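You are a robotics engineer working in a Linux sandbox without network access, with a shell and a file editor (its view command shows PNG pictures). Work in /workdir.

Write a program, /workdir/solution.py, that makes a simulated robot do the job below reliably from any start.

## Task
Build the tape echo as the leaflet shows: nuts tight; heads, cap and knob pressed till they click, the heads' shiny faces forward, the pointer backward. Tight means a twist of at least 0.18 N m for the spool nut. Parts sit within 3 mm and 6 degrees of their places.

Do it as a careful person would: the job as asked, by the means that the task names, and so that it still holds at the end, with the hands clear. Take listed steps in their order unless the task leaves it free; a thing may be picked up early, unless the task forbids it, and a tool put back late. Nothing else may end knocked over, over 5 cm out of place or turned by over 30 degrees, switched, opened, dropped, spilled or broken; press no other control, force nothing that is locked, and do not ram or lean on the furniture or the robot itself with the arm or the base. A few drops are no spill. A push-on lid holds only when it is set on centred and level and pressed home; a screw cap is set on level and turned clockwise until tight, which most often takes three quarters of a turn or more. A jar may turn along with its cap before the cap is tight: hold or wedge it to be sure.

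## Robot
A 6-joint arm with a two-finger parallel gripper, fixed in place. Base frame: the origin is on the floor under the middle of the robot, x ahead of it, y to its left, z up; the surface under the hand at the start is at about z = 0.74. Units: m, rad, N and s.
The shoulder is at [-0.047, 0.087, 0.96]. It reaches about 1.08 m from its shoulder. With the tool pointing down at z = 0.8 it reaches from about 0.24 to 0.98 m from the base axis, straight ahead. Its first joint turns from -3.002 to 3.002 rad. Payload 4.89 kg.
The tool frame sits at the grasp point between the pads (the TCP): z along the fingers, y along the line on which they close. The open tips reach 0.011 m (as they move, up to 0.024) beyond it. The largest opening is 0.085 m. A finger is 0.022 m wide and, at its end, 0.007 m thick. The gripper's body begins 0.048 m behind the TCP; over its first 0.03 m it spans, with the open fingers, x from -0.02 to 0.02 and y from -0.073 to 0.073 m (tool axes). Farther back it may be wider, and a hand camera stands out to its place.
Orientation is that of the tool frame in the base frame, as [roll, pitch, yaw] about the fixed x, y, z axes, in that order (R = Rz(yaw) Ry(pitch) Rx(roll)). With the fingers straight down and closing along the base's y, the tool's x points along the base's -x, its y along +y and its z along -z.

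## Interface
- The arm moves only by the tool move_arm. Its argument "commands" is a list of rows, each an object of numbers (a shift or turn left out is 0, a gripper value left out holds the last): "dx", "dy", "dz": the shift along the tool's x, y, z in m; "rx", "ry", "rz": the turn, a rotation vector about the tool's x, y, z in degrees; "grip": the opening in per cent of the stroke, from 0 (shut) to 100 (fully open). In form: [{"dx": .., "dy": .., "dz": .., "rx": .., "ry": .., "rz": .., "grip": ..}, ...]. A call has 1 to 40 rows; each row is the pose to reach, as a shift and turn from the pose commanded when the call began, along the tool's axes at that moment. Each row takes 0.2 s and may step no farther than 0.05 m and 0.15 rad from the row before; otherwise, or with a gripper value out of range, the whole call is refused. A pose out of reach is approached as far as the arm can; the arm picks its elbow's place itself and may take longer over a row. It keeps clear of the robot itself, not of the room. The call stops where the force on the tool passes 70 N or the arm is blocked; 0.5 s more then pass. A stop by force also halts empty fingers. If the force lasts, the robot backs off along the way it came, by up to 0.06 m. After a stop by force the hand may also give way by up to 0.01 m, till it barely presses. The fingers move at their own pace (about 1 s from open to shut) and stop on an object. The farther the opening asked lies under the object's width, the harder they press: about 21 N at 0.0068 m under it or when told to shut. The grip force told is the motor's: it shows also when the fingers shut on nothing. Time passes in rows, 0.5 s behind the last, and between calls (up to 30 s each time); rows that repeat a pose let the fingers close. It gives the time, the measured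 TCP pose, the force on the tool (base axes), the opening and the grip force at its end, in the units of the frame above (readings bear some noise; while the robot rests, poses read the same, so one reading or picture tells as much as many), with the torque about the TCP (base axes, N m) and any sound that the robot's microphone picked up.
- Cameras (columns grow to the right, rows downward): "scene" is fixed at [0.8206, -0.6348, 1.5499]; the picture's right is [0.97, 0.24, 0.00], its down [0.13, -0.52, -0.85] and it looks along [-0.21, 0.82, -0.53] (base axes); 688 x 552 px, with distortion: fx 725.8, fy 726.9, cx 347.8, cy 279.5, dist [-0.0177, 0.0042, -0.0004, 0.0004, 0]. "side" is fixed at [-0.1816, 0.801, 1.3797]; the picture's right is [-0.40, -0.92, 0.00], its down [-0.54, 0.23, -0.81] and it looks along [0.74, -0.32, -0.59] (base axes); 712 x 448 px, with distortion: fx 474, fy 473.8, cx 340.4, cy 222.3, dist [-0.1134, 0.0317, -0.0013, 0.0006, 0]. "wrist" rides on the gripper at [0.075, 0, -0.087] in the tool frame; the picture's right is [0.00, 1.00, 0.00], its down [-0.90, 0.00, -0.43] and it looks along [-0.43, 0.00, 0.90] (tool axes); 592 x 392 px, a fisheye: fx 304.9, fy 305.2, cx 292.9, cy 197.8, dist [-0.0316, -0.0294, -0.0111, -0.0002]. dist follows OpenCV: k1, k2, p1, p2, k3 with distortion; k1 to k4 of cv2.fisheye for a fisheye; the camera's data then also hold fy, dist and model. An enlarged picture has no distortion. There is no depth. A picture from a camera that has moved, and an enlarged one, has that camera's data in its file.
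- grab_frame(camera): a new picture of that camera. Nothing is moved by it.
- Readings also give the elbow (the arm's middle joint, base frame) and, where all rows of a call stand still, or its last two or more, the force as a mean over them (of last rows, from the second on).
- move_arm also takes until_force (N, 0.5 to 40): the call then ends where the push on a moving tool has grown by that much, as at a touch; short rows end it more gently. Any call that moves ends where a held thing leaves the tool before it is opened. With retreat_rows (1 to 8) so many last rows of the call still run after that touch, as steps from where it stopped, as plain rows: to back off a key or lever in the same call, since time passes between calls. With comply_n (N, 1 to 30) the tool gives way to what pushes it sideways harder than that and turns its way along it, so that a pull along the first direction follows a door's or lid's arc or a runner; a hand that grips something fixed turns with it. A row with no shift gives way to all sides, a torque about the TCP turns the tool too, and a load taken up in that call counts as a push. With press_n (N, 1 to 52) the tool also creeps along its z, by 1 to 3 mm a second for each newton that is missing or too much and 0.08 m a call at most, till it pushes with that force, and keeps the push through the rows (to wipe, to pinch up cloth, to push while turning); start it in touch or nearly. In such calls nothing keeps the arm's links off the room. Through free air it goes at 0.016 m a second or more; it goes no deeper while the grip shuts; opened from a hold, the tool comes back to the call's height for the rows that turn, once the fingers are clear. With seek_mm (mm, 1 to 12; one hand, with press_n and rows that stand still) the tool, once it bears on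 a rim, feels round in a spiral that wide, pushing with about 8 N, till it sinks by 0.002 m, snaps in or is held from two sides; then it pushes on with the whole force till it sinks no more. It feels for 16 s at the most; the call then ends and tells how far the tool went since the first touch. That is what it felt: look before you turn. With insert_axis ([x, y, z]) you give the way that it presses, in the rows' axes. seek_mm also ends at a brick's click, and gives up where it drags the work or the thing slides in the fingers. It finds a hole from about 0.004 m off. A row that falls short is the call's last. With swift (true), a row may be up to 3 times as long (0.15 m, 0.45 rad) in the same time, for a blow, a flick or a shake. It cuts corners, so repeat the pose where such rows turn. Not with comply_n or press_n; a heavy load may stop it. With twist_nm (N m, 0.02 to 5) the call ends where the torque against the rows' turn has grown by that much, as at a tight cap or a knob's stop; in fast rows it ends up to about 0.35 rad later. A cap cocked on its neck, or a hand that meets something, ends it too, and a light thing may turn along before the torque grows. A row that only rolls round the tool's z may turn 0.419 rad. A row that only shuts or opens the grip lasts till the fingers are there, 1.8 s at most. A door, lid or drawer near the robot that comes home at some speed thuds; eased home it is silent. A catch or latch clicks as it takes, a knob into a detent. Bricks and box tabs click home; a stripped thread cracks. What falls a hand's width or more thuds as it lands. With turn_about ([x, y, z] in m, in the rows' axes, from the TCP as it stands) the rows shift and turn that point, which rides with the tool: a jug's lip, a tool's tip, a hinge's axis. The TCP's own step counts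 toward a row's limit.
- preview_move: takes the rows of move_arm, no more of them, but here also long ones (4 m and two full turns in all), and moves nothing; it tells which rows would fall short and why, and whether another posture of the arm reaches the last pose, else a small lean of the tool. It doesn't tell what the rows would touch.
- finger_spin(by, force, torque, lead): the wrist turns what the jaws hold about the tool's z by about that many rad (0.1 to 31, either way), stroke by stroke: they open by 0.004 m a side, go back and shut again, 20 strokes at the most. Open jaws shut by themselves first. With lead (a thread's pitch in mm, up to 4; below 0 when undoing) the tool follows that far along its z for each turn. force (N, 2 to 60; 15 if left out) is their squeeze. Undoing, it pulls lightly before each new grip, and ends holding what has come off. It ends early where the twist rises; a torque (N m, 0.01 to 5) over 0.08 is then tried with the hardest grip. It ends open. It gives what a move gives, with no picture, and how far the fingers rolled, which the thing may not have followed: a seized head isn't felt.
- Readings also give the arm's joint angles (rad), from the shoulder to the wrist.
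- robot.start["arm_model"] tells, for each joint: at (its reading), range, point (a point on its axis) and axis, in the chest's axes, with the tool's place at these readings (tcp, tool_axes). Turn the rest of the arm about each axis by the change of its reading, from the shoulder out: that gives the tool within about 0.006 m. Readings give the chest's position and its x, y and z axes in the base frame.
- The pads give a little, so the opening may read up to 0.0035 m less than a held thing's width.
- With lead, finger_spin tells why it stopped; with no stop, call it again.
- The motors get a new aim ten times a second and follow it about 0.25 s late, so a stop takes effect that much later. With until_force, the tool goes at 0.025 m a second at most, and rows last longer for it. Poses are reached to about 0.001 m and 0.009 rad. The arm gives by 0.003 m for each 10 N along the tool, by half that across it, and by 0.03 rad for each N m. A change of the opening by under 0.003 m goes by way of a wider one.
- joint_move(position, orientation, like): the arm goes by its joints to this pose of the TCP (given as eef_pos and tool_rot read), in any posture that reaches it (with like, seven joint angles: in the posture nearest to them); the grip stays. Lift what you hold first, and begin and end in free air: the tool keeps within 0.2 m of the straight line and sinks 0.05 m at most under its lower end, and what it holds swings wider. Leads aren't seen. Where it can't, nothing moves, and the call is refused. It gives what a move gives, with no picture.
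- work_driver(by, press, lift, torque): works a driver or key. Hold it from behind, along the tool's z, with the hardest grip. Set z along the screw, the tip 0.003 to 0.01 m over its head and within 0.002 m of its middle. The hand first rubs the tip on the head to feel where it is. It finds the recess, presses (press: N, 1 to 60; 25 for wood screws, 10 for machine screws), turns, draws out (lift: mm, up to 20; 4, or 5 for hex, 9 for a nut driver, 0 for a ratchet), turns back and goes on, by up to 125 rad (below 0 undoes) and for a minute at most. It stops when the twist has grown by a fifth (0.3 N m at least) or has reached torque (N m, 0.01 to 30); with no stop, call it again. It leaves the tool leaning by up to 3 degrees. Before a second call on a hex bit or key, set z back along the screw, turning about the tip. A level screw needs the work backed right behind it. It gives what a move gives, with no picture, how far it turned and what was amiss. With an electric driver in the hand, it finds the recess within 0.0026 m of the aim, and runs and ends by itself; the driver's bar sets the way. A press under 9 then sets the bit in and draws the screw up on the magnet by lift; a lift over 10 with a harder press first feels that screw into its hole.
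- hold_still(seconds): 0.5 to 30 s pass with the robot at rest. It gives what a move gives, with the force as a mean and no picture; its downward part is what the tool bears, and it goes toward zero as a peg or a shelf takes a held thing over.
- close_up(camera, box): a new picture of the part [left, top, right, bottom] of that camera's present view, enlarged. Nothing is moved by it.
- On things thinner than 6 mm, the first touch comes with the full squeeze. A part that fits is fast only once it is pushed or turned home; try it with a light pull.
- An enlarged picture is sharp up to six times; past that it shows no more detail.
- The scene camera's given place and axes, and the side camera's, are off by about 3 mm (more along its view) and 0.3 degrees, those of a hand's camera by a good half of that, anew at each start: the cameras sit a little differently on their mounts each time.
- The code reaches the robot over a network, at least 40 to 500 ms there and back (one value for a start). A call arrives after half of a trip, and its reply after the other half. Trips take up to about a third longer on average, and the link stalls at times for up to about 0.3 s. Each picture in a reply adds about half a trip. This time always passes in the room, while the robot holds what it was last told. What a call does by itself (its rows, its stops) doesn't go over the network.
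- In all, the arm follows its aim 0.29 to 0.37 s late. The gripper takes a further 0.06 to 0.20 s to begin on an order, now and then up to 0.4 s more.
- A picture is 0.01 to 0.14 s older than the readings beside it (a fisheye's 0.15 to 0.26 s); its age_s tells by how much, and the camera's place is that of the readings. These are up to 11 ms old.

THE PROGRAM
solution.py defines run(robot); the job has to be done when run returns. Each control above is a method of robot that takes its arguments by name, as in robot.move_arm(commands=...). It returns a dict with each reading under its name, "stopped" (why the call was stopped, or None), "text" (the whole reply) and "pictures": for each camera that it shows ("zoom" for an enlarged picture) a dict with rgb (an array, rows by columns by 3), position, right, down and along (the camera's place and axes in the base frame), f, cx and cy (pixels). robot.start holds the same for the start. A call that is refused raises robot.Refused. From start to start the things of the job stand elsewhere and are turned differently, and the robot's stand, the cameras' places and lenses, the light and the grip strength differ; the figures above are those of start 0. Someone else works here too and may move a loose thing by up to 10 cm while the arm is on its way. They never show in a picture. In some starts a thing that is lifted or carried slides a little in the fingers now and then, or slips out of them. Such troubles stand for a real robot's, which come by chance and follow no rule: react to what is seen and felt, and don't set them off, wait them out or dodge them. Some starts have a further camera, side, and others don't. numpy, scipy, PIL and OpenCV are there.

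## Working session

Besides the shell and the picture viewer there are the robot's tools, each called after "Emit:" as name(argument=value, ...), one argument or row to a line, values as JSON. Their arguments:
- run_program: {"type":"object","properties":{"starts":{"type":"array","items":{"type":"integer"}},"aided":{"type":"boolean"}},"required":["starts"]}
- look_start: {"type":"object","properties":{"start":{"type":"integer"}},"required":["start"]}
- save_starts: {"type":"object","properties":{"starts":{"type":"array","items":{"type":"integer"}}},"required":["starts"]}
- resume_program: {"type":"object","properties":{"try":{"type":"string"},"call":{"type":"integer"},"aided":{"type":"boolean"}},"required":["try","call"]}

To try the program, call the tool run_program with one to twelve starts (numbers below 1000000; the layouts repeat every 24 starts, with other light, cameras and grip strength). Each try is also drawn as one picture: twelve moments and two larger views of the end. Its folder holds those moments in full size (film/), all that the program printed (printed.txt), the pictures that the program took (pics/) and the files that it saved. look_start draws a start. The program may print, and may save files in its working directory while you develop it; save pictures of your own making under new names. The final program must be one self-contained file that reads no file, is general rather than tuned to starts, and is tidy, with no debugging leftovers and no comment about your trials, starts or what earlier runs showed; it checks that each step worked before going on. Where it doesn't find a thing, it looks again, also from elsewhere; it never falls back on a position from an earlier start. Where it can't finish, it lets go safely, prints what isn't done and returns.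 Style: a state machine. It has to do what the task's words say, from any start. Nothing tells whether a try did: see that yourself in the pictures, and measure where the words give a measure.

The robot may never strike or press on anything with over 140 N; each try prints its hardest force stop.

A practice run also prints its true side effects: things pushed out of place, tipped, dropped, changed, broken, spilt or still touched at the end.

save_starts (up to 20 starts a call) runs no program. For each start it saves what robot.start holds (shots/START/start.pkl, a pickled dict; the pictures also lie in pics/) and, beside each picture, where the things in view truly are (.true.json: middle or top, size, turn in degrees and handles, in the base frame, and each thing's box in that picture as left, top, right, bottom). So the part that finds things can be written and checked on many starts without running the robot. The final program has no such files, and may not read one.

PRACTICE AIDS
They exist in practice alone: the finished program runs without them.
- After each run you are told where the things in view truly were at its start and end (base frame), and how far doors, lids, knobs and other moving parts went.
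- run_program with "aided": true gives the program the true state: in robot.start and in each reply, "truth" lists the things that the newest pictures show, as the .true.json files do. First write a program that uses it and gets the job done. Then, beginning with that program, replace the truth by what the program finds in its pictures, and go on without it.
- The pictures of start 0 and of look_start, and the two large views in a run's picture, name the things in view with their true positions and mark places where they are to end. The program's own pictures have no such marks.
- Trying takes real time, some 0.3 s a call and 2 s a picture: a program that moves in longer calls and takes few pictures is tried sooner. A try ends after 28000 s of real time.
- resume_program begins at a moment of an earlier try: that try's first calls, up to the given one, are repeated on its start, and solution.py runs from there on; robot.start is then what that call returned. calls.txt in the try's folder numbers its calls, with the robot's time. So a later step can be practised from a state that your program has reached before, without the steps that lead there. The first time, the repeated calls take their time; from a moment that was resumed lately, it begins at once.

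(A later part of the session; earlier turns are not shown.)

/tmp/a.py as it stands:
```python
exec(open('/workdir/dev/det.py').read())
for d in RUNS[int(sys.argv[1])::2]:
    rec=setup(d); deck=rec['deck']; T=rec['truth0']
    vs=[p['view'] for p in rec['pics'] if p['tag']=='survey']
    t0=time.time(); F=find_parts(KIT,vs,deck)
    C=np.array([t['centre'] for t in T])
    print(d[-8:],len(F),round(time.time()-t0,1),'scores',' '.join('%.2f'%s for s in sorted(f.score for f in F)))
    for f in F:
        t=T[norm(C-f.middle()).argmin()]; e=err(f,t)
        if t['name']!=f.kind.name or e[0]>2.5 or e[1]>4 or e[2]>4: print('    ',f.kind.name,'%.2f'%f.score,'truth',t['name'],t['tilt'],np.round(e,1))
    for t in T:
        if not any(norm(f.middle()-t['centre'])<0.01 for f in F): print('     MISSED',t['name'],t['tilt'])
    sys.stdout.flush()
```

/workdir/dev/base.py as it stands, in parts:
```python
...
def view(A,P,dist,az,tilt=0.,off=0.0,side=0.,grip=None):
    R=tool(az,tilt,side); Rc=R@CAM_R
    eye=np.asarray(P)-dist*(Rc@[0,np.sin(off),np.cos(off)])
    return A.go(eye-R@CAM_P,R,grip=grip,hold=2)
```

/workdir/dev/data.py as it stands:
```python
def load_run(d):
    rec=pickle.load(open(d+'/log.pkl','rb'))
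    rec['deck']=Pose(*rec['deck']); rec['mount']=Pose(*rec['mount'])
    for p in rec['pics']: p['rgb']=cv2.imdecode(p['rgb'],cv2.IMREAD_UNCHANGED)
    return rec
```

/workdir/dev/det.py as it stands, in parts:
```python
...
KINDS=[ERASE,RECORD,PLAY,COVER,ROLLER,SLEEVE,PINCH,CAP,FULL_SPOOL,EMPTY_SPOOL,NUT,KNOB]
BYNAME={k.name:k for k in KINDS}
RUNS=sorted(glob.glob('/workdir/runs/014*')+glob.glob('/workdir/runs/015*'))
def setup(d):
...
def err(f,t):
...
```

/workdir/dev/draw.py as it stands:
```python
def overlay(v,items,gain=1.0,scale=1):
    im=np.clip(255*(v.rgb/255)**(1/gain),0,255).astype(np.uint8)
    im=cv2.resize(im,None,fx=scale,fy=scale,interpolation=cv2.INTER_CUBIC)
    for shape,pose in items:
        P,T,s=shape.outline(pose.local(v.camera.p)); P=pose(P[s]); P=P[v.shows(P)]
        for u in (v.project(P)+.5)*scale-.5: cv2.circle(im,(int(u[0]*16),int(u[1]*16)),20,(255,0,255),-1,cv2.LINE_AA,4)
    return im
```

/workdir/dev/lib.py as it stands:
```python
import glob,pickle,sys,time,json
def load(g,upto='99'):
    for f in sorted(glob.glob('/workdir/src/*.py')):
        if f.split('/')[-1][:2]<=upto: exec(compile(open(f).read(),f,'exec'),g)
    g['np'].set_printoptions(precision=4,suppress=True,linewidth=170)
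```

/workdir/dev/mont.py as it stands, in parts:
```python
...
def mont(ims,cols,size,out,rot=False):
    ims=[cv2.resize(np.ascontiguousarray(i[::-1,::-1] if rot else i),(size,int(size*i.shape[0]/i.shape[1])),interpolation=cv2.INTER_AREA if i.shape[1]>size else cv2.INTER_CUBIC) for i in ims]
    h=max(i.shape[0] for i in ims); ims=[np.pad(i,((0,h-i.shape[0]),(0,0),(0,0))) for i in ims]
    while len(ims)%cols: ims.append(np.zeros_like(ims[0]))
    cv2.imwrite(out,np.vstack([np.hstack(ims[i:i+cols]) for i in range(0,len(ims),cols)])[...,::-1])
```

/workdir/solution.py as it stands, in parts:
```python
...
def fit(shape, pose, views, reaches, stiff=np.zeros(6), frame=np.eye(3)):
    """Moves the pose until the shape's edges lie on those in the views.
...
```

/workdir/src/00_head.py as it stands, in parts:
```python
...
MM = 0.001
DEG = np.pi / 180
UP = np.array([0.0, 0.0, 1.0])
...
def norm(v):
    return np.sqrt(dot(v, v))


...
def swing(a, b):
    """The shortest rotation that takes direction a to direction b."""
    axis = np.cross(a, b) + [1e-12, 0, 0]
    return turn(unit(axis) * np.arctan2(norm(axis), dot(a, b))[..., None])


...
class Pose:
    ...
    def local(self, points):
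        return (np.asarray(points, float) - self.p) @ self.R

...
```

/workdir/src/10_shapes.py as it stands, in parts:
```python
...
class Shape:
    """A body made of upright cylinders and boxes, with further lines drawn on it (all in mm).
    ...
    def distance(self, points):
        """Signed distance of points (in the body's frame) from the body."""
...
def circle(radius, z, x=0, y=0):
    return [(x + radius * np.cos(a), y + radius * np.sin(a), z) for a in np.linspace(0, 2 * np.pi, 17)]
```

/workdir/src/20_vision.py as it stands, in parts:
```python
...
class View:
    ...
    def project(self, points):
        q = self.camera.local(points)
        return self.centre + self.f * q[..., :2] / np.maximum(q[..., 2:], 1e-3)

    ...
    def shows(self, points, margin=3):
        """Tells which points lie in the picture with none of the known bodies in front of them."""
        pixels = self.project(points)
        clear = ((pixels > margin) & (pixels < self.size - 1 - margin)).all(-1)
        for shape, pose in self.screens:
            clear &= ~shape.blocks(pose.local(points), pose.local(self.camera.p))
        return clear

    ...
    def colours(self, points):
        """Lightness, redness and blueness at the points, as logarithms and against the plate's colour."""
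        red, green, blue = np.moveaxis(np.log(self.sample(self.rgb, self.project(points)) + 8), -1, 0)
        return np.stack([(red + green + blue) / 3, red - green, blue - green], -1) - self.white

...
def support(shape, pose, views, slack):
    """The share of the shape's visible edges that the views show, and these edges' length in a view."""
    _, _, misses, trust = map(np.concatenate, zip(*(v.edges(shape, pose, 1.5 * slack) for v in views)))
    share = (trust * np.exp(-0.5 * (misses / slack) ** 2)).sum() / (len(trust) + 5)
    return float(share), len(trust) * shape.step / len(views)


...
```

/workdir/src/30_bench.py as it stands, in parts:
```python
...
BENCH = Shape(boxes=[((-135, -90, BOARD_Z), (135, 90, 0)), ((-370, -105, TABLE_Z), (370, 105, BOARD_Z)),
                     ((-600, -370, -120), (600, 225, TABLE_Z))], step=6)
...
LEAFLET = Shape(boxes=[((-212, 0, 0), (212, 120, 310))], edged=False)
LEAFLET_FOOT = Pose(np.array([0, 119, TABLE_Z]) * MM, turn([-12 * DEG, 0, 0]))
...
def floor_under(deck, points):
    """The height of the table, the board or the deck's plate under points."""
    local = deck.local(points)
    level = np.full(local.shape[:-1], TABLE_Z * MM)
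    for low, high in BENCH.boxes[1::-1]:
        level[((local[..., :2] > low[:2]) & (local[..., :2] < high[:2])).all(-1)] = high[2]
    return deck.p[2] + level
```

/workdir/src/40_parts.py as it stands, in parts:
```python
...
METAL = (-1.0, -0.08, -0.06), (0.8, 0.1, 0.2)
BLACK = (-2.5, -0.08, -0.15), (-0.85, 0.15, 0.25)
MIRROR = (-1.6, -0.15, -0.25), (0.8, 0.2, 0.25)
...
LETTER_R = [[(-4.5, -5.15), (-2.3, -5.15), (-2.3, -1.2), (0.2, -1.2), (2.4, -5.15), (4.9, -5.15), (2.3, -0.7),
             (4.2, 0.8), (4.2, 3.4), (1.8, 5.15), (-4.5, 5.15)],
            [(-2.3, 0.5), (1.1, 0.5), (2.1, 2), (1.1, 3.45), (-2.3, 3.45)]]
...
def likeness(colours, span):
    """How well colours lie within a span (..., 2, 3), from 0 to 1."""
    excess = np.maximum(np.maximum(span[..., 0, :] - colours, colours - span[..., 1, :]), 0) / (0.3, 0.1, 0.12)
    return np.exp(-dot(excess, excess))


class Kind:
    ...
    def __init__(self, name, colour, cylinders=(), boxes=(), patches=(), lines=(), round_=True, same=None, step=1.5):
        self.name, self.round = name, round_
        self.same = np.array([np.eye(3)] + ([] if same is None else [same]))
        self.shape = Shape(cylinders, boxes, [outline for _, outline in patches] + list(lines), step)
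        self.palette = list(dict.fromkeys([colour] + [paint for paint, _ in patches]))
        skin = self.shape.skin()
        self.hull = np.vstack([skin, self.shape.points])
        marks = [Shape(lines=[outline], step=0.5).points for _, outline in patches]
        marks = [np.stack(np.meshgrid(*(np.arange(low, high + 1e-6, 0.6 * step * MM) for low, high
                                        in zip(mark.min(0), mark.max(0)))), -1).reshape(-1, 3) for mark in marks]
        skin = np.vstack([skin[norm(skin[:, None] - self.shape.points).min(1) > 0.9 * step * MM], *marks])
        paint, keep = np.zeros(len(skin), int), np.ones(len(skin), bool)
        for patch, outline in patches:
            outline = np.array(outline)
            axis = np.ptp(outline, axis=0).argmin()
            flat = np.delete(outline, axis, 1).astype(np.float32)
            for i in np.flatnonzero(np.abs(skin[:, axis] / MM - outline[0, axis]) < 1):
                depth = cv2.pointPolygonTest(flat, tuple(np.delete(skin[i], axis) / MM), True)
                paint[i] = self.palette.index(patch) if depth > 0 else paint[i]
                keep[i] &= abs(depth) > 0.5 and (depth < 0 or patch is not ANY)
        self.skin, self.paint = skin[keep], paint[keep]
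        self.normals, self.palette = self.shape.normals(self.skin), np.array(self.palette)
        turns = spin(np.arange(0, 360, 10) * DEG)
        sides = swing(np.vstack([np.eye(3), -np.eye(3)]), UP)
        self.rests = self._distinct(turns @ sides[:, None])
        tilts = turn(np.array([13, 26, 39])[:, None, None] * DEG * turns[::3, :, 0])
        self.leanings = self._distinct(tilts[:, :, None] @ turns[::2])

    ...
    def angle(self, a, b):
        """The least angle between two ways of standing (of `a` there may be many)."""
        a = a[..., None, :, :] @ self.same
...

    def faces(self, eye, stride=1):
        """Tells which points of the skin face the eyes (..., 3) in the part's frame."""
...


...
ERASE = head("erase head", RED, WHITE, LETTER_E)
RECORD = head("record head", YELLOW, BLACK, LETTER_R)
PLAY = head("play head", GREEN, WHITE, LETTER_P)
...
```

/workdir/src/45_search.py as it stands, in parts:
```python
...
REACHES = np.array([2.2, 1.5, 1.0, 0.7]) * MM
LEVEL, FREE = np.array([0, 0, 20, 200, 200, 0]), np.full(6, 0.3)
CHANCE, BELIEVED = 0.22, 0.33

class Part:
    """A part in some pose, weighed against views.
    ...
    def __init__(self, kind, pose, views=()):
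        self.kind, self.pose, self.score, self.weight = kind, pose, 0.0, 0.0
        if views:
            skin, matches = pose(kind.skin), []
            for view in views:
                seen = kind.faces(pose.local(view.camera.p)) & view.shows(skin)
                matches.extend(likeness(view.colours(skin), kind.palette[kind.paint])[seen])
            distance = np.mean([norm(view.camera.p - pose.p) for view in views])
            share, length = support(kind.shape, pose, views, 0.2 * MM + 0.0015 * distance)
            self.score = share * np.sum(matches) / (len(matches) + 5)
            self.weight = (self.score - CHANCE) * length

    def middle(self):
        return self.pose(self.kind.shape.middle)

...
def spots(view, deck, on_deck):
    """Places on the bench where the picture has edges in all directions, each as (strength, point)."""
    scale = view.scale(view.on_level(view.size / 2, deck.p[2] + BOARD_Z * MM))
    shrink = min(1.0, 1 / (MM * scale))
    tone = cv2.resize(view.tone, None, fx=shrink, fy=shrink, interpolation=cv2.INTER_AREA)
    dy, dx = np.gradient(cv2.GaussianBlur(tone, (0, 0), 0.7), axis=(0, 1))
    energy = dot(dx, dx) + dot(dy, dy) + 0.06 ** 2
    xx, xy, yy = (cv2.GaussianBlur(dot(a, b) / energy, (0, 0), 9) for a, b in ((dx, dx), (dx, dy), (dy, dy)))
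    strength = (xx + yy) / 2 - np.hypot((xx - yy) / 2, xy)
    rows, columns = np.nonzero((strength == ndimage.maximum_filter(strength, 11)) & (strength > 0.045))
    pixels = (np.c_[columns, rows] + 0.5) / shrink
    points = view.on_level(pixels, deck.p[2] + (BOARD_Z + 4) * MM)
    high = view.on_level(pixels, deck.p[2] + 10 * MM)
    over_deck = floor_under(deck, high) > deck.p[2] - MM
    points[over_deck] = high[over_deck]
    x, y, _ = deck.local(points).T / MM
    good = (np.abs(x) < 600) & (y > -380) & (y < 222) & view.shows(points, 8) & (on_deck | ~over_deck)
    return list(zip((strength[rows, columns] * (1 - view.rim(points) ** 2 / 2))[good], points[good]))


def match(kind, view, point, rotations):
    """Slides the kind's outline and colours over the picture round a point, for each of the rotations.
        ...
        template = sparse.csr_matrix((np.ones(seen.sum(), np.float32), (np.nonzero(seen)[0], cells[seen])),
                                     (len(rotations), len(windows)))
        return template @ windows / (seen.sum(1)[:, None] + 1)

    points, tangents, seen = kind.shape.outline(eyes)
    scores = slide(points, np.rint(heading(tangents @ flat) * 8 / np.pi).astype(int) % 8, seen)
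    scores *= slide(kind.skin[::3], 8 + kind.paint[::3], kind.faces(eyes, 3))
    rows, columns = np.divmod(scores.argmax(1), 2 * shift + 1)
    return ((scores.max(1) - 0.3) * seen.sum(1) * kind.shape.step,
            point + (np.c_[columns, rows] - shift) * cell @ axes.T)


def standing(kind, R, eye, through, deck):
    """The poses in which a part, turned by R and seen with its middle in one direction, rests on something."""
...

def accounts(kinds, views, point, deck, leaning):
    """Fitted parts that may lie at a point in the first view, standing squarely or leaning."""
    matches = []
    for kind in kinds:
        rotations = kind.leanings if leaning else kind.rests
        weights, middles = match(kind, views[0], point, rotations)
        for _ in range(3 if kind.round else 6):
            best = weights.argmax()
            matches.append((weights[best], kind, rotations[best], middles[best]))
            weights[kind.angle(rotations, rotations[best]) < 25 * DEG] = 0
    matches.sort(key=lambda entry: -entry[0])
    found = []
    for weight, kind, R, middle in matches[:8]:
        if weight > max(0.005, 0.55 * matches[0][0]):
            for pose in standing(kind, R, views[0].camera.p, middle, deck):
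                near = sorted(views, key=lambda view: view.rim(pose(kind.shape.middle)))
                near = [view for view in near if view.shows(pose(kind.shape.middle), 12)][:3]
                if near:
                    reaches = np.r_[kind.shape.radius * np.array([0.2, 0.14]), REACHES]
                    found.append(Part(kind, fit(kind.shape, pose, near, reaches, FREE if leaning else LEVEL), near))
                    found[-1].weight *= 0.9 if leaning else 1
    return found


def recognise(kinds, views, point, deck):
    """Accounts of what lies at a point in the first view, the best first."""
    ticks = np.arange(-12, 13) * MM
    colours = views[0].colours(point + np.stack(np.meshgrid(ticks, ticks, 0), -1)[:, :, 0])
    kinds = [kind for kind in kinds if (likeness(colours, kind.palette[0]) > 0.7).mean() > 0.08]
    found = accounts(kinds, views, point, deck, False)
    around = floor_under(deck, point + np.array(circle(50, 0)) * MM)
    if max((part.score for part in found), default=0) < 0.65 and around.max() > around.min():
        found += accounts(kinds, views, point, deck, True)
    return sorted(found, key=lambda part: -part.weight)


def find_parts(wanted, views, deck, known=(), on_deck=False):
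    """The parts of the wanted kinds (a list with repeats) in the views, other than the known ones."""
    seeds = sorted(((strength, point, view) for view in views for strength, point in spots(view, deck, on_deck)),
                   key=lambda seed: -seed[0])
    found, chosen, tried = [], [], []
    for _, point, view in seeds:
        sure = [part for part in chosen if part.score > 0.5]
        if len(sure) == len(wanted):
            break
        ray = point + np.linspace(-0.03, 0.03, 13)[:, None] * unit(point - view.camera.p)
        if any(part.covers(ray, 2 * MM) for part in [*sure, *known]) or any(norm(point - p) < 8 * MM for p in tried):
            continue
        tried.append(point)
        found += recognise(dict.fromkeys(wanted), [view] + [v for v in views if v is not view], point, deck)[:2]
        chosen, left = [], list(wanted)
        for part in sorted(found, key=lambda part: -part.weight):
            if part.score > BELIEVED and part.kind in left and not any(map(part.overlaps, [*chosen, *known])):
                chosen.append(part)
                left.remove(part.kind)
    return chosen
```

```bash
cd /workdir && cat > /tmp/b.py <<'EOF'
exec(open('/workdir/dev/det.py').read())
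ims=[]
for d,name in (('015_start1','roller cap'),('015_start23','capstan sleeve'),('015_start6','roller cap'),('014_start14','roller cap'),('014_start20','roller cap'),('015_start17','capstan sleeve'),('015_start9','roller cap'),('015_start15','spool nut')):
    rec=setup('/workdir/runs/'+d); deck=rec['deck']; T=rec['truth0']
    vs=[p['view'] for p in rec['pics'] if p['tag']=='survey']
    for t in [t for t in T if t['name']==name]:
      c=np.array(t['centre'])
      S=sorted([(s,p,v) for v in vs for s,p in spots(v,deck,False) if norm(p-c)<0.03],key=lambda a:-a[0])
      print(d,name,(deck.local(c)*1000).round())
      for s,p,v in S[:2]:
        sc=sorted([(round(float(match(k,v,p,k.rests)[0].max())*1000),k.name[-6:]) for k in KINDS])[::-1]
        F=recognise(KINDS,[v]+[w for w in vs if w is not v],p,deck)
        print('  %.2f'%s,((p-c)*1000).round(),sc[:5],[(f.kind.name[-6:],round(float(f.score),2),round(f.weight*1000)) for f in F[:3]])
      v=S[0][2]; u=v.project(c).astype(int); im=np.pad(overlay(v,[],1.3),((60,60),(60,60),(0,0)))[u[1]:u[1]+120,u[0]:u[0]+120]; ims.append(im)
mont(ims,5,280,'/tmp/o.png')
EOF
python3 /tmp/b.py
```

```text
015_start1 roller cap [410.  24. -53.]
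  0.21 [ 4. -6.  7.] [(96, ' cover'), (39, 'ol nut'), (30, 'er cap'), (23, 'roller'), (15, 'e head')] [(' cover', 0.15, -58), (' cover', 0.09, -63), (' cover', 0.13, -71)]
  0.18 [ 6. -0.  7.] [(76, ' cover'), (32, 'ol nut'), (21, 'er cap'), (18, 'roller'), (12, 'y head')] [(' cover', 0.12, -58), (' cover', 0.12, -61), (' cover', 0.11, -90)]
015_start23 capstan sleeve [166.  86. -41.]
  0.25 [-1.  0. -5.] [(109, ' cover'), (61, 'd knob'), (53, 'sleeve'), (37, 'd head'), (29, 'roller')] [(' cover', 0.36, 103), (' cover', 0.36, 64), ('sleeve', 0.68, 41)]
  0.19 [ 1.  4. -5.] [(82, ' cover'), (28, 'sleeve'), (21, 'd head'), (2, 'd knob'), (-1, 'roller')] [('sleeve', 0.72, 43), (' cover', 0.16, -46), (' cover', 0.11, -54)]
015_start6 roller cap [  13. -119.  -54.]
  0.24 [-3. -1.  8.] [(73, ' cover'), (52, 'ol nut'), (27, 'er cap'), (21, 'e head'), (20, 'd head')] [('ol nut', 0.28, 13), (' cover', 0.16, -50), (' cover', 0.12, -52)]
014_start14 roller cap [ 113. -135.  -54.]
  0.25 [ 0. -3.  8.] [(56, ' cover'), (54, 'ol nut'), (35, 'roller'), (28, 'er cap'), (20, 'e head')] [('roller', 0.35, 30), ('roller', 0.36, 29), ('roller', 0.35, 28)]
  0.17 [-2.  4.  8.] [(51, 'ol nut'), (47, 'roller'), (32, 'er cap'), (10, 'y head'), (10, 'e head')] [('roller', 0.36, 29), ('roller', 0.36, 29), ('roller', 0.35, 29)]
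014_start20 roller cap [337.   5. -42.]
  0.24 [-1. -3. -4.] [(99, ' cover'), (43, 'er cap'), (38, 'e head'), (37, 'd head'), (36, 'roller')] [(' cover', 0.1, -100), (' cover', 0.06, -102), (' cover', 0.06, -108)]
  0.23 [ 2. -2. -4.] [(39, 'er cap'), (30, 'roller'), (28, 'y head'), (28, 'e head'), (28, 'd head')] [('er cap', 0.48, 24), ('er cap', 0.51, 24), ('er cap', 0.45, 21)]
015_start17 capstan sleeve [425. -19. -52.]
  0.26 [0. 0. 6.] [(112, ' cover'), (44, 'sleeve'), (20, 'd head'), (17, 'ol nut'), (5, 'y head')] [(' cover', 0.06, -127)]
  0.17 [2. 3. 6.] [(46, 'sleeve'), (3, 'ol nut'), (-3, 'er cap'), (-5, 'd head'), (-19, 'roller')] [('sleeve', 0.74, 60)]
015_start9 roller cap [ 249. -139.  -55.]
  0.21 [-4.  5.  9.] [(52, 'roller'), (47, 'ol nut'), (27, 'er cap'), (12, 'e head'), (11, 'd head')] [('roller', 0.37, 34), ('roller', 0.37, 32), ('roller', 0.38, 32)]
  0.18 [2. 6. 9.] [(48, 'ol nut'), (46, 'roller'), (28, 'er cap'), (12, 'e head'), (11, 'y head')] [('roller', 0.4, 35), ('roller', 0.37, 34), ('er cap', 0.61, 34)]
015_start15 spool nut [-320.  147.  -55.]
  0.22 [-6. -0.  9.] [(179, ' cover'), (83, 'ol nut'), (80, 'roller'), (37, 'roller'), (27, 'd knob')] [('ol nut', 0.64, 63), ('ol nut', 0.61, 52), ('ol nut', 0.55, 47)]
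  0.17 [3. 1. 9.] [(81, ' cover'), (64, 'ol nut'), (60, 'roller'), (14, 'er cap'), (7, 'e head')] [('ol nut', 0.68, 69), ('ol nut', 0.62, 58), ('ol nut', 0.61, 52)]
015_start15 spool nut [361. -46. -43.]
  0.23 [ 5.  6. -3.] [(194, ' cover'), (83, 'ol nut'), (67, 'roller'), (26, 'er cap'), (21, 'y head')] [('ol nut', 0.56, 48), ('ol nut', 0.51, 41), ('ol nut', 0.52, 41)]
  0.19 [-10.  -9.  -3.] [(88, 'ol nut'), (76, 'roller'), (34, ' cover'), (30, 'd knob'), (16, 'er cap')] [('ol nut', 0.65, 60), ('ol nut', 0.58, 51), ('ol nut', 0.5, 43)]
```

View /tmp/o.png

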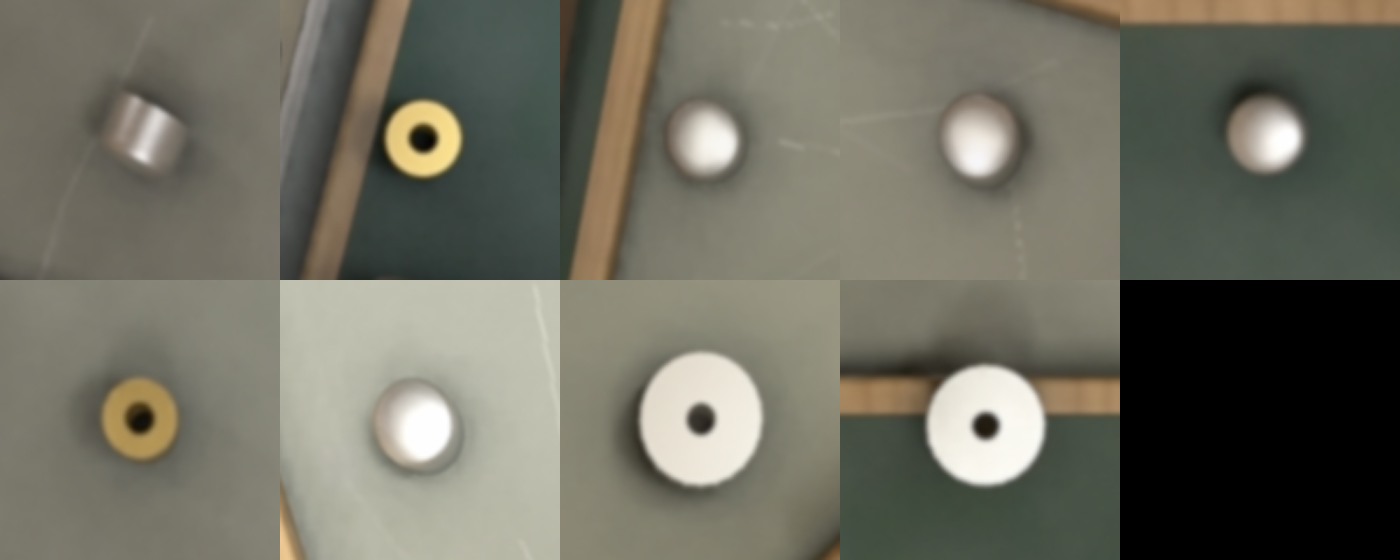

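```bash
cd /workdir && python3 - <<'EOF'
s=open('src/45_search.py').read()
s=s.replace("CHANCE, BELIEVED = 0.22, 0.33","BELIEVED = 0.33")
s=s.replace("self.weight = (self.score - CHANCE) * length","self.weight = self.score * length ** 0.25")
s=s.replace('''    return ((scores.max(1) - 0.3) * seen.sum(1) * kind.shape.step,
            point + (np.c_[columns, rows] - shift) * cell @ axes.T)''','''    return (scores.max(1) * (seen.sum(1) * kind.shape.step) ** 0.25,
            point + (np.c_[columns, rows] - shift) * cell @ axes.T)''')
a=s.index("def accounts("); b=s.index("def recognise(")
s=s[:a]+'''def leans(kind, pose, deck):
    """Tells whether a part in this pose is borne by two levels of the bench."""
    hull = deck.local(pose(kind.hull))
    gaps = [Shape(boxes=[box / MM], edged=False).distance(hull).min() for box in BENCH.boxes]
    return (np.abs(gaps) < 3 * MM).sum() > 1 or (abs(gaps[0]) < 3 * MM and hull[:, 2].min() > -3 * MM)


def accounts(kind, views, point, deck, leaning):
    """Yields fitted parts of a kind that may lie at a point in the first view, the likeliest first."""
    rotations = kind.leanings if leaning else kind.rests
    weights, middles = match(kind, views[0], point, rotations)
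    least = max(0.17, 0.75 * weights.max())
    for _ in range(3 if kind.round else 6):
        best = weights.argmax()
        if weights[best] < least:
            return
        weights[kind.angle(rotations, rotations[best]) < 25 * DEG] = 0
        for pose in standing(kind, rotations[best], views[0].camera.p, middles[best], deck):
            near = sorted(views, key=lambda view: view.rim(pose(kind.shape.middle)))
            near = [view for view in near if view.shows(pose(kind.shape.middle), 12)][:3]
            if near:
                reaches = np.r_[kind.shape.radius * np.array([0.2, 0.14]), REACHES]
                pose = fit(kind.shape, pose, near, reaches, FREE if leaning else LEVEL)
                if not leaning or leans(kind, pose, deck):
                    yield Part(kind, pose, near)


'''+s[b:]
a=s.index("    found = accounts(kinds"); b=s.index("def find_parts(")
s=s[:a]+'''    around = floor_under(deck, point + np.array(circle(50, 0)) * MM)
    found = []
    for leaning in (False, True):
        if leaning and (np.ptp(around) == 0 or any(part.score > 0.7 for part in found)):
            break
        sources = [accounts(kind, views, point, deck, leaning) for kind in kinds]
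        firsts = [list(itertools.islice(source, 1)) for source in sources]
        found += sum(firsts, [])
        least = 0.7 * max([0.2] + [part.weight for part in found])
        found += [part for source, first in zip(sources, firsts) if first and first[0].weight > least for part in source]
    return sorted(found, key=lambda part: -part.weight)


'''+s[b:]
s=s.replace("or any(norm(point - p) < 8 * MM for p in tried):","or sum(norm(point - p) < 12 * MM for p in tried) > 1:")
s=s.replace("point, deck)[:2]","point, deck)")
open('src/45_search.py','w').write(s)
EOF
sed -i 's/e\[0\]>2.5 or/e[0]>4 or/' /tmp/a.py; cp /tmp/a.py dev/survey_test.py
export OMP_NUM_THREADS=1 OPENBLAS_NUM_THREADS=1; (timeout 500 python3 /tmp/a.py 0 > /tmp/o0 2>&1 & timeout 500 python3 /tmp/a.py 1 > /tmp/o1 2>&1; wait); cat /tmp/o0 /tmp/o1
```

```text
4_start0 15 58.7 scores 0.49 0.58 0.60 0.61 0.66 0.67 0.68 0.73 0.76 0.77 0.78 0.78 0.78 0.79 0.84
     head cover 0.49 truth head cover 7 [5.3 7.  0.9]
     record head 0.58 truth record head 0 [  0.8 180.  179.5]
     roller cap 0.66 truth record head 0 [45.8 90.   0. ]
     MISSED roller cap 0
4_start2 15 43.9 scores 0.55 0.57 0.62 0.68 0.70 0.71 0.79 0.81 0.81 0.82 0.84 0.84 0.86 0.90 0.90
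     head cover 0.55 truth head cover 7 [4.4 7.  0.2]
     speed knob 0.57 truth spool nut 0 [199.2  90.    0. ]
     MISSED speed knob 96
5_start1 15 39.5 scores 0.52 0.52 0.62 0.66 0.66 0.69 0.70 0.74 0.76 0.78 0.79 0.82 0.82 0.83 0.89
     record head 0.62 truth record head 0 [  0.9 180.  178.6]
_start15 15 50.0 scores 0.51 0.51 0.51 0.55 0.57 0.58 0.62 0.62 0.65 0.69 0.70 0.70 0.71 0.73 0.83
     record head 0.58 truth record head 0 [  0.8  90.  177.8]
     roller cap 0.71 truth pinch roller 0 [111.5  90.    0. ]
     MISSED roller cap 0
_start23 15 43.3 scores 0.51 0.51 0.54 0.54 0.56 0.58 0.61 0.64 0.67 0.70 0.71 0.78 0.78 0.80 0.81
     head cover 0.51 truth head cover 0 [6.4 0.  0.3]
     roller cap 0.51 truth roller cap 0 [ 2.8 90.   0. ]
5_start6 15 64.5 scores 0.47 0.57 0.59 0.62 0.62 0.63 0.63 0.68 0.69 0.73 0.75 0.77 0.79 0.81 0.83
     head cover 0.47 truth head cover 8 [8.3 8.  0.3]
     guide roller 0.62 truth guide roller 0 [ 2.3 15.4  0. ]
_start14 15 39.6 scores 0.50 0.52 0.57 0.58 0.59 0.60 0.60 0.64 0.67 0.68 0.74 0.76 0.77 0.83 0.85
     speed knob 0.52 truth speed knob 32 [ 3.8  1.7 38.4]
     roller cap 0.59 truth full spool 0 [112.1  90.    0. ]
     MISSED roller cap 0
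_start20 15 56.7 scores 0.48 0.50 0.54 0.54 0.54 0.55 0.61 0.61 0.63 0.64 0.66 0.68 0.72 0.74 0.77
     speed knob 0.61 truth spool nut 0 [292.2  90.  139.1]
     roller cap 0.50 truth speed knob 0 [ 3.6 90.   0. ]
     MISSED roller cap 0
_start12 15 61.9 scores 0.49 0.49 0.58 0.61 0.64 0.67 0.67 0.67 0.69 0.74 0.75 0.76 0.78 0.79 0.80
     erase head 0.67 truth erase head 0 [4.  0.  0.8]
     spool nut 0.76 truth guide roller 0 [41.5 90.   0. ]
     speed knob 0.58 truth speed knob 0 [4.4 0.  0.9]
     roller cap 0.74 truth spool nut 0 [78. 90.  0.]
     MISSED spool nut 0
     MISSED roller cap 0
_start17 15 66.1 scores 0.36 0.60 0.66 0.68 0.68 0.74 0.75 0.75 0.76 0.76 0.81 0.81 0.81 0.83 0.89
     roller cap 0.75 truth play head 0 [88.7 90.   0. ]
     head cover 0.36 truth play head 0 [130.2  90.    0. ]
     MISSED head cover 7
     MISSED roller cap 0
5_start5 15 47.4 scores 0.54 0.55 0.56 0.57 0.57 0.66 0.70 0.71 0.71 0.73 0.75 0.77 0.78 0.78 0.85
     full spool 0.71 truth full spool 19 [2.3 5.  0. ]
     record head 0.57 truth record head 0 [ 4.2 90.   0. ]
5_start9 15 36.5 scores 0.55 0.60 0.68 0.69 0.70 0.71 0.76 0.78 0.79 0.83 0.83 0.84 0.85 0.86 0.89
     roller cap 0.55 truth guide roller 0 [60.8 90.   0. ]
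     MISSED roller cap 0
```

```bash
cd /workdir && cat > /tmp/b.py <<'EOF'
exec(open('/workdir/dev/det.py').read())
ims=[]
for d in sys.argv[2:]:
    rec=setup('/workdir/runs/'+d); deck=rec['deck']; T=rec['truth0']
    vs=[p['view'] for p in rec['pics'] if p['tag']=='survey']
    F=find_parts(KIT,vs,deck); C=np.array([t['centre'] for t in T])
    for f in F:
        if norm(C-f.middle()).min()>0.01:
            print(d,f.kind.name,(deck.local(f.middle())*1000).round(),f.score,f.weight)
            for v in sorted(vs,key=lambda v:v.rim(f.middle()))[:2]:
                if v.shows(f.middle(),12):
                    u=v.project(f.middle()).astype(int)*2; ims.append(np.pad(overlay(v,[(f.kind.shape,f.pose)],1.3,2),((150,150),(150,150),(0,0)))[u[1]:u[1]+300,u[0]:u[0]+300])
mont(ims,5,300,sys.argv[1])
EOF
export OMP_NUM_THREADS=1 OPENBLAS_NUM_THREADS=1; python3 /tmp/b.py /tmp/o1.png 015_start12 014_start2 & python3 /tmp/b.py /tmp/o2.png 015_start17 015_start9; wait; python3 -c "
import cv2,numpy as np; cv2.imwrite('/tmp/o.png',np.vstack([cv2.imread('/tmp/o1.png'),cv2.imread('/tmp/o2.png')]))"
```

```text
015_start17 roller cap [-201.  121.  -53.] 0.7540274473525996 0.38433779846436034
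015_start17 head cover [-146.  106.   11.] 0.36370091486134976 0.33467570152997106
015_start9 roller cap [200. 114. -53.] 0.546620881619871 0.31226522350921054
015_start12 spool nut [197. 122. -49.] 0.7574237390197829 0.4248618259037291
015_start12 roller cap [-199.  121.  -53.] 0.7438862919171734 0.38732755156413823
014_start2 speed knob [-116. -372.  -48.] 0.5678652831857319 0.3736763710293249
```

View /tmp/o.png

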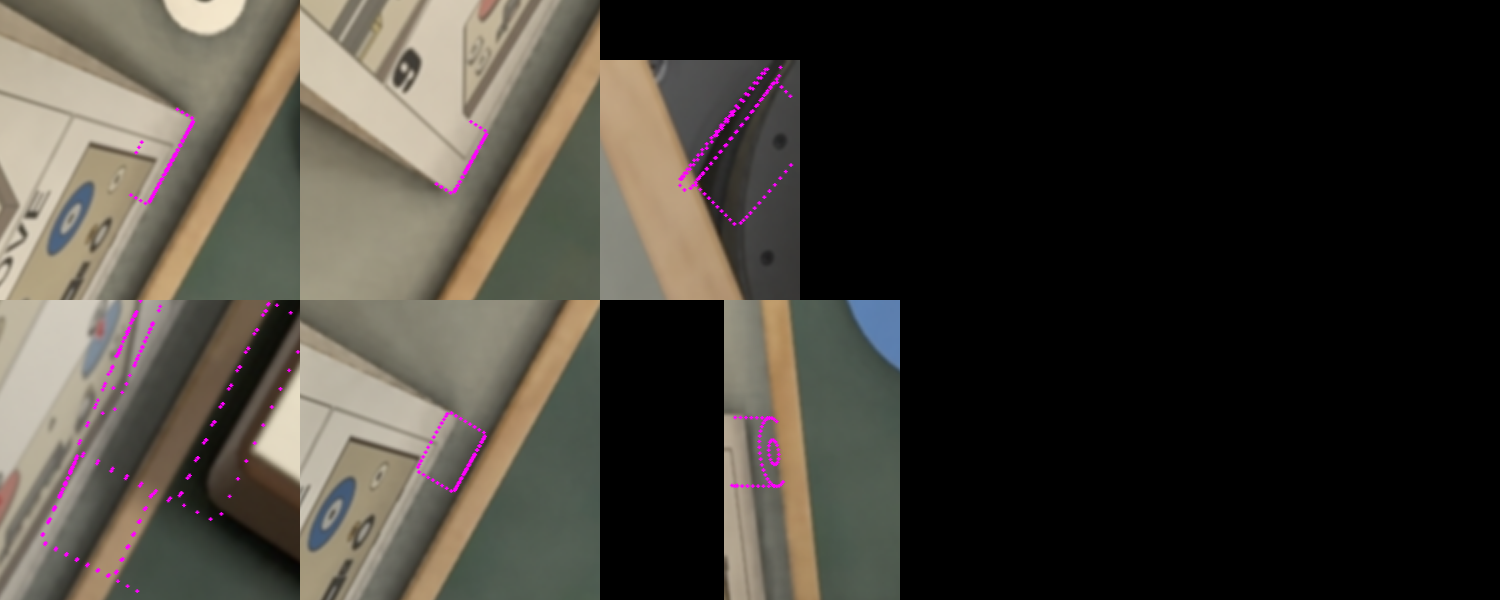

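```bash
cd /workdir && python3 - <<'EOF'
s=open('src/45_search.py').read()
a=s.index("        if views:\n"); b=s.index("    def middle(self)")
s=s[:a]+'''        if views:
            skin, matches, facing = pose(kind.skin), [], 0
            for view in views:
                seen = kind.faces(pose.local(view.camera.p))
                matches.extend(likeness(view.colours(skin), kind.palette[kind.paint])[seen & view.shows(skin)])
                facing += seen.sum()
            distance = np.mean([norm(view.camera.p - pose.p) for view in views])
            share, length = support(kind.shape, pose, views, 0.2 * MM + 0.0015 * distance)
            self.score = share * np.sum(matches) / np.sqrt((len(matches) + 1) * (facing + 1))
            self.weight = self.score * length ** 0.25 * (1 if kind.angle(pose.R, np.eye(3)) < 3 * DEG else 0.92)

'''+s[b:]
s=s.replace('''    x, y, _ = deck.local(points).T / MM
    good = (np.abs(x) < 600) & (y > -380) & (y < 222) & view.shows(points, 8) & (on_deck | ~over_deck)
''','''    good = on_bench(deck, points, 8 * MM) & view.shows(points, 8) & (on_deck | ~over_deck)
''')
s=s.replace('''            near = [view for view in near if view.shows(pose(kind.shape.middle), 12)][:3]
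            if near:
''','''            seen = np.array([view.shows(pose(kind.hull[::20])).mean() for view in near[:5]])
            near = [view for view, share in zip(near, seen) if share > max(0.4, 0.8 * seen.max())][:3]
            if near and on_bench(deck, pose(kind.hull), -2 * MM).all():
''')
s=s.replace('''                pose = fit(kind.shape, pose, near, reaches, FREE if leaning else LEVEL)
                if not leaning or leans(kind, pose, deck):
                    yield Part(kind, pose, near)
''','''                pose = fit(kind.shape, pose, near, reaches, FREE if leaning else LEVEL)
                if not leaning or leans(kind, pose, deck):
                    yield Part(kind, pose, near)
''')
open('src/45_search.py','w').write(s)
s=open('src/30_bench.py').read()
s+='''

def on_bench(deck, points, margin):
    """Tells which points lie over the table and clear of the leaflet."""
    x, y, _ = deck.local(points).T / MM
    free = LEAFLET.distance((deck @ LEAFLET_FOOT).local(points)) > margin
    return free & (np.abs(x) < 600) & (y > -365) & (y < 227)
'''
open('src/30_bench.py','w').write(s)
s=open('src/40_parts.py').read()
s=s.replace('''        sides = swing(np.vstack([np.eye(3), -np.eye(3)]), UP)
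''','''        size = np.ptp(self.shape.bounds, axis=0)
        sides = swing(np.vstack([np.eye(3), -np.eye(3)])[np.tile(size < 3 * size.min(), 2)], UP)
''')
s=s.replace("np.array([13, 26, 39])","np.array([10, 23, 36])")
s=s.replace('''BLACK = (-2.5''','''INK = (-2.5, -0.08, -0.7), (-0.8, 0.2, 0.25)
BLACK = (-2.5''').replace("YELLOW, BLACK, LETTER_R","YELLOW, INK, LETTER_R")
open('src/40_parts.py','w').write(s)
EOF
export OMP_NUM_THREADS=1 OPENBLAS_NUM_THREADS=1; (timeout 500 python3 /tmp/a.py 0 > /tmp/o0 2>&1 & timeout 500 python3 /tmp/a.py 1 > /tmp/o1 2>&1; wait); cat /tmp/o0 /tmp/o1
```

```text
4_start0 15 45.0 scores 0.57 0.60 0.65 0.68 0.69 0.71 0.72 0.74 0.75 0.77 0.79 0.80 0.80 0.82 0.85
4_start2 15 40.3 scores 0.43 0.63 0.71 0.71 0.76 0.79 0.79 0.80 0.82 0.84 0.84 0.85 0.87 0.91 0.91
     speed knob 0.43 truth speed knob 96 [ 4.9 96.   0. ]
5_start1 15 32.3 scores 0.53 0.63 0.67 0.67 0.69 0.70 0.73 0.74 0.75 0.77 0.79 0.82 0.84 0.84 0.88
_start15 15 40.3 scores 0.48 0.50 0.51 0.51 0.52 0.53 0.58 0.63 0.64 0.66 0.70 0.70 0.71 0.74 0.84
     head cover 0.51 truth head cover 7 [4.  7.  1.5]
_start23 15 32.1 scores 0.52 0.52 0.54 0.58 0.58 0.62 0.64 0.66 0.67 0.71 0.72 0.78 0.79 0.81 0.82
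     head cover 0.52 truth head cover 0 [6.4 0.  0.3]
     roller cap 0.52 truth roller cap 0 [ 2.8 90.   0. ]
5_start6 15 32.9 scores 0.58 0.62 0.63 0.63 0.65 0.69 0.69 0.70 0.72 0.76 0.76 0.78 0.80 0.82 0.83
     head cover 0.69 truth head cover 8 [4.  0.7 0.8]
     guide roller 0.65 truth guide roller 0 [ 2.2 13.9  0. ]
_start14 15 46.2 scores 0.52 0.53 0.55 0.57 0.58 0.60 0.61 0.64 0.69 0.76 0.77 0.78 0.78 0.85 0.88
     speed knob 0.58 truth speed knob 32 [3.  5.  3.7]
_start20 15 50.9 scores 0.41 0.47 0.49 0.53 0.54 0.55 0.56 0.62 0.63 0.64 0.69 0.70 0.74 0.75 0.79
_start12 15 59.2 scores 0.49 0.50 0.59 0.59 0.62 0.65 0.67 0.68 0.68 0.68 0.69 0.69 0.78 0.79 0.84
     erase head 0.68 truth erase head 0 [4.  0.  0.8]
     speed knob 0.59 truth speed knob 0 [4.4 0.  0.9]
     roller cap 0.59 truth roller cap 0 [4. 0. 0.]
_start17 15 40.0 scores 0.55 0.58 0.61 0.67 0.69 0.69 0.76 0.76 0.77 0.77 0.81 0.82 0.83 0.85 0.89
5_start5 15 35.1 scores 0.56 0.56 0.56 0.56 0.64 0.66 0.70 0.71 0.72 0.74 0.74 0.78 0.78 0.80 0.86
5_start9 15 22.3 scores 0.56 0.68 0.69 0.71 0.72 0.74 0.77 0.79 0.80 0.83 0.84 0.87 0.87 0.88 0.90
```

```bash
cd /workdir && cat > dev/close_test.py <<'EOF'
exec(open('/workdir/dev/det.py').read())
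rng=np.random.default_rng(0); ims=[]; E={}
for d in RUNS[int(sys.argv[1])::2]:
    rec=setup(d); deck=rec['deck']
    for t in rec['truth0']:
        vs=[p['view'] for p in rec['pics'] if p['tag']=='close' and p['truth'] is t]
        if not vs: continue
        k=BYNAME[t['name']]; t0=time.time()
        F=recognise([k],vs,np.array(t['centre'])+rng.normal(0,0.002,3),deck)
        if not F: print(d[-7:],k.name,'NONE'); continue
        f=F[0]; e=err(f,t); riv=max([g.weight for g in F if k.angle(g.pose.R,f.pose.R)>20*DEG],default=0)/f.weight
        E.setdefault(k.name,[]).append([f.score,riv,*e,*((f.middle()-t['centre'])*1000),time.time()-t0])
        if e[0]>2.5 or e[1]>3 or e[2]>3 or f.score<0.4 or riv>0.9:
            print(d[-7:],k.name,t['tilt'],'score %.2f rival %.2f'%(f.score,riv),np.round(e,1)); ims.append(overlay(vs[0],[(k.shape,f.pose)],1.5))
for n,e in E.items(): print(n.ljust(15),np.median(e,0).round(2),'min score %.2f'%np.min(e,0)[0])
mont(ims,6,300,'/tmp/o%s.png'%sys.argv[1])
EOF
cat > dev/two.sh <<'EOF'
export OMP_NUM_THREADS=1 OPENBLAS_NUM_THREADS=1; (timeout 550 python3 $1 0 > /tmp/o0 2>&1 & timeout 550 python3 $1 1 > /tmp/o1 2>&1; wait); cat /tmp/o0 /tmp/o1
python3 -c "
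import cv2,numpy as np; cv2.imwrite('/tmp/o.png',np.vstack([cv2.imread('/tmp/o0.png'),cv2.imread('/tmp/o1.png')]))" 2>/dev/null
EOF
sh dev/two.sh dev/close_test.py
```

```text
_start0 full spool 19 score 0.29 rival 0.00 [ 4.8 11.2  0. ]
_start0 head cover 7 score 0.46 rival 0.32 [5.3 7.  2.1]
_start2 head cover 7 score 0.26 rival 0.82 [14.1 83.   3.8]
_start2 speed knob 96 score 0.60 rival 0.99 [1.3 6.  0. ]
_start1 head cover 0 score 0.09 rival 0.00 [15.4 90.  11.3]
start15 head cover 7 score 0.54 rival 0.23 [4.1 7.  0.3]
start15 capstan sleeve 0 score 0.25 rival 0.65 [1.4 0.  0. ]
start15 roller cap 0 score 0.54 rival 0.53 [2.6 0.  0. ]
start23 capstan sleeve 0 score 0.33 rival 0.89 [0.4 0.  0. ]
start23 roller cap 0 score 0.35 rival 0.95 [ 5. 90.  0.]
_start6 head cover 8 score 0.38 rival 0.37 [ 5.5 82.   5.7]
_start6 roller cap 0 score 0.59 rival 0.58 [2.7 0.  0. ]
full spool      [ 0.87  0.    1.07  0.01  0.    0.32 -0.42 -0.06  0.07] min score 0.29
head cover      [ 0.42  0.34  5.41 44.5   2.93 -0.88 -0.94  3.37  0.72] min score 0.09
play head       [ 0.78  0.72  1.23  0.01  0.81 -0.2  -0.18 -0.05  0.37] min score 0.60
spool nut       [ 0.81  0.49  1.1   0.    0.    0.21 -0.35 -0.55  0.11] min score 0.70
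record head     [ 0.81  0.74  0.89  0.01  0.55  0.17 -0.15 -0.06  0.32] min score 0.63
erase head      [ 0.76  0.83  1.11  0.01  0.89 -0.08 -0.49 -0.29  0.4 ] min score 0.62
empty spool     [ 0.89  0.    1.24  0.    0.    0.08 -0.44 -0.06  0.06] min score 0.88
pinch roller    [ 0.89  0.    0.97  0.01  0.   -0.16 -0.22 -0.56  0.06] min score 0.83
guide roller    [ 0.76  0.    0.85  0.01  0.    0.01 -0.1  -0.05  0.08] min score 0.62
roller cap      [ 0.56  0.74  2.39  0.01  0.    0.33 -0.72 -1.54  0.24] min score 0.35
speed knob      [ 0.77  0.83  1.3   0.01  0.13  0.46 -0.88 -0.3   0.4 ] min score 0.60
capstan sleeve  [ 0.62  0.21  0.83  0.02  0.    0.03 -0.02 -0.59  0.09] min score 0.25
start14 head cover 7 score 0.54 rival 0.75 [4.6 7.  0.7]
start14 roller cap 0 score 0.63 rival 0.77 [2.6 0.  0. ]
start14 speed knob 32 score 0.72 rival 0.88 [1.5 1.3 3.3]
start20 roller cap 0 score 0.59 rival 0.72 [2.8 0.  0. ]
start12 head cover 0 score 0.71 rival 0.40 [2.8 0.  0.3]
start12 full spool 0 score 0.92 rival 0.00 [2.9 0.  0. ]
start12 spool nut 0 score 0.76 rival 0.47 [3.3 0.  0. ]
start12 pinch roller 0 score 0.78 rival 0.00 [2.7 0.  0. ]
start12 speed knob 0 score 0.79 rival 0.87 [2.6 0.  1. ]
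start12 roller cap 0 score 0.55 rival 0.75 [3.6 0.  0. ]
start12 spool nut 0 score 0.92 rival 0.57 [2.6 0.  0. ]
start17 head cover 7 score 0.48 rival 0.55 [4.3 7.  1.6]
start17 roller cap 0 score 0.55 rival 0.78 [2.8 0.  0. ]
_start5 head cover 0 score 0.68 rival 0.19 [3.3 0.  0.1]
_start5 record head 0 score 0.86 rival 0.70 [2.5 0.  0.4]
_start5 roller cap 0 score 0.54 rival 0.68 [3.7 0.  0. ]
_start5 capstan sleeve 0 score 0.78 rival 0.00 [2.6 0.  0. ]
_start9 head cover 0 score 0.11 rival 0.00 [16.4 90.   9.2]
head cover      [ 0.57  0.39  3.79  3.5   0.52  0.56 -0.57  0.76  0.3 ] min score 0.11
spool nut       [ 0.8   0.57  1.59  0.    0.    0.38  0.04 -1.45  0.12] min score 0.67
erase head      [ 0.74  0.8   1.59  0.01  0.57  0.67 -0.61 -0.95  0.39] min score 0.56
play head       [ 0.74  0.63  1.19  0.01  0.75  0.49  0.31 -0.95  0.24] min score 0.58
full spool      [ 0.87  0.    1.49  0.    0.    1.   -0.06 -0.98  0.08] min score 0.73
guide roller    [ 0.78  0.    1.13  0.01  0.    0.31  0.12 -0.94  0.07] min score 0.55
record head     [ 0.72  0.78  1.56  0.01  0.09  0.43  0.08 -1.42  0.79] min score 0.68
roller cap      [ 0.57  0.76  2.82  0.    0.    0.76  0.1  -2.65  0.22] min score 0.54
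empty spool     [ 0.89  0.    1.53  0.    0.    0.83 -0.06 -0.96  0.06] min score 0.83
speed knob      [ 0.77  0.85  1.65  0.01  0.79  0.27 -0.37 -1.45  0.31] min score 0.72
capstan sleeve  [ 0.84  0.    1.56  0.01  0.    0.41  0.03 -1.45  0.06] min score 0.70
pinch roller    [ 0.83  0.    1.66  0.01  0.    0.53 -0.18 -1.46  0.07] min score 0.69
```

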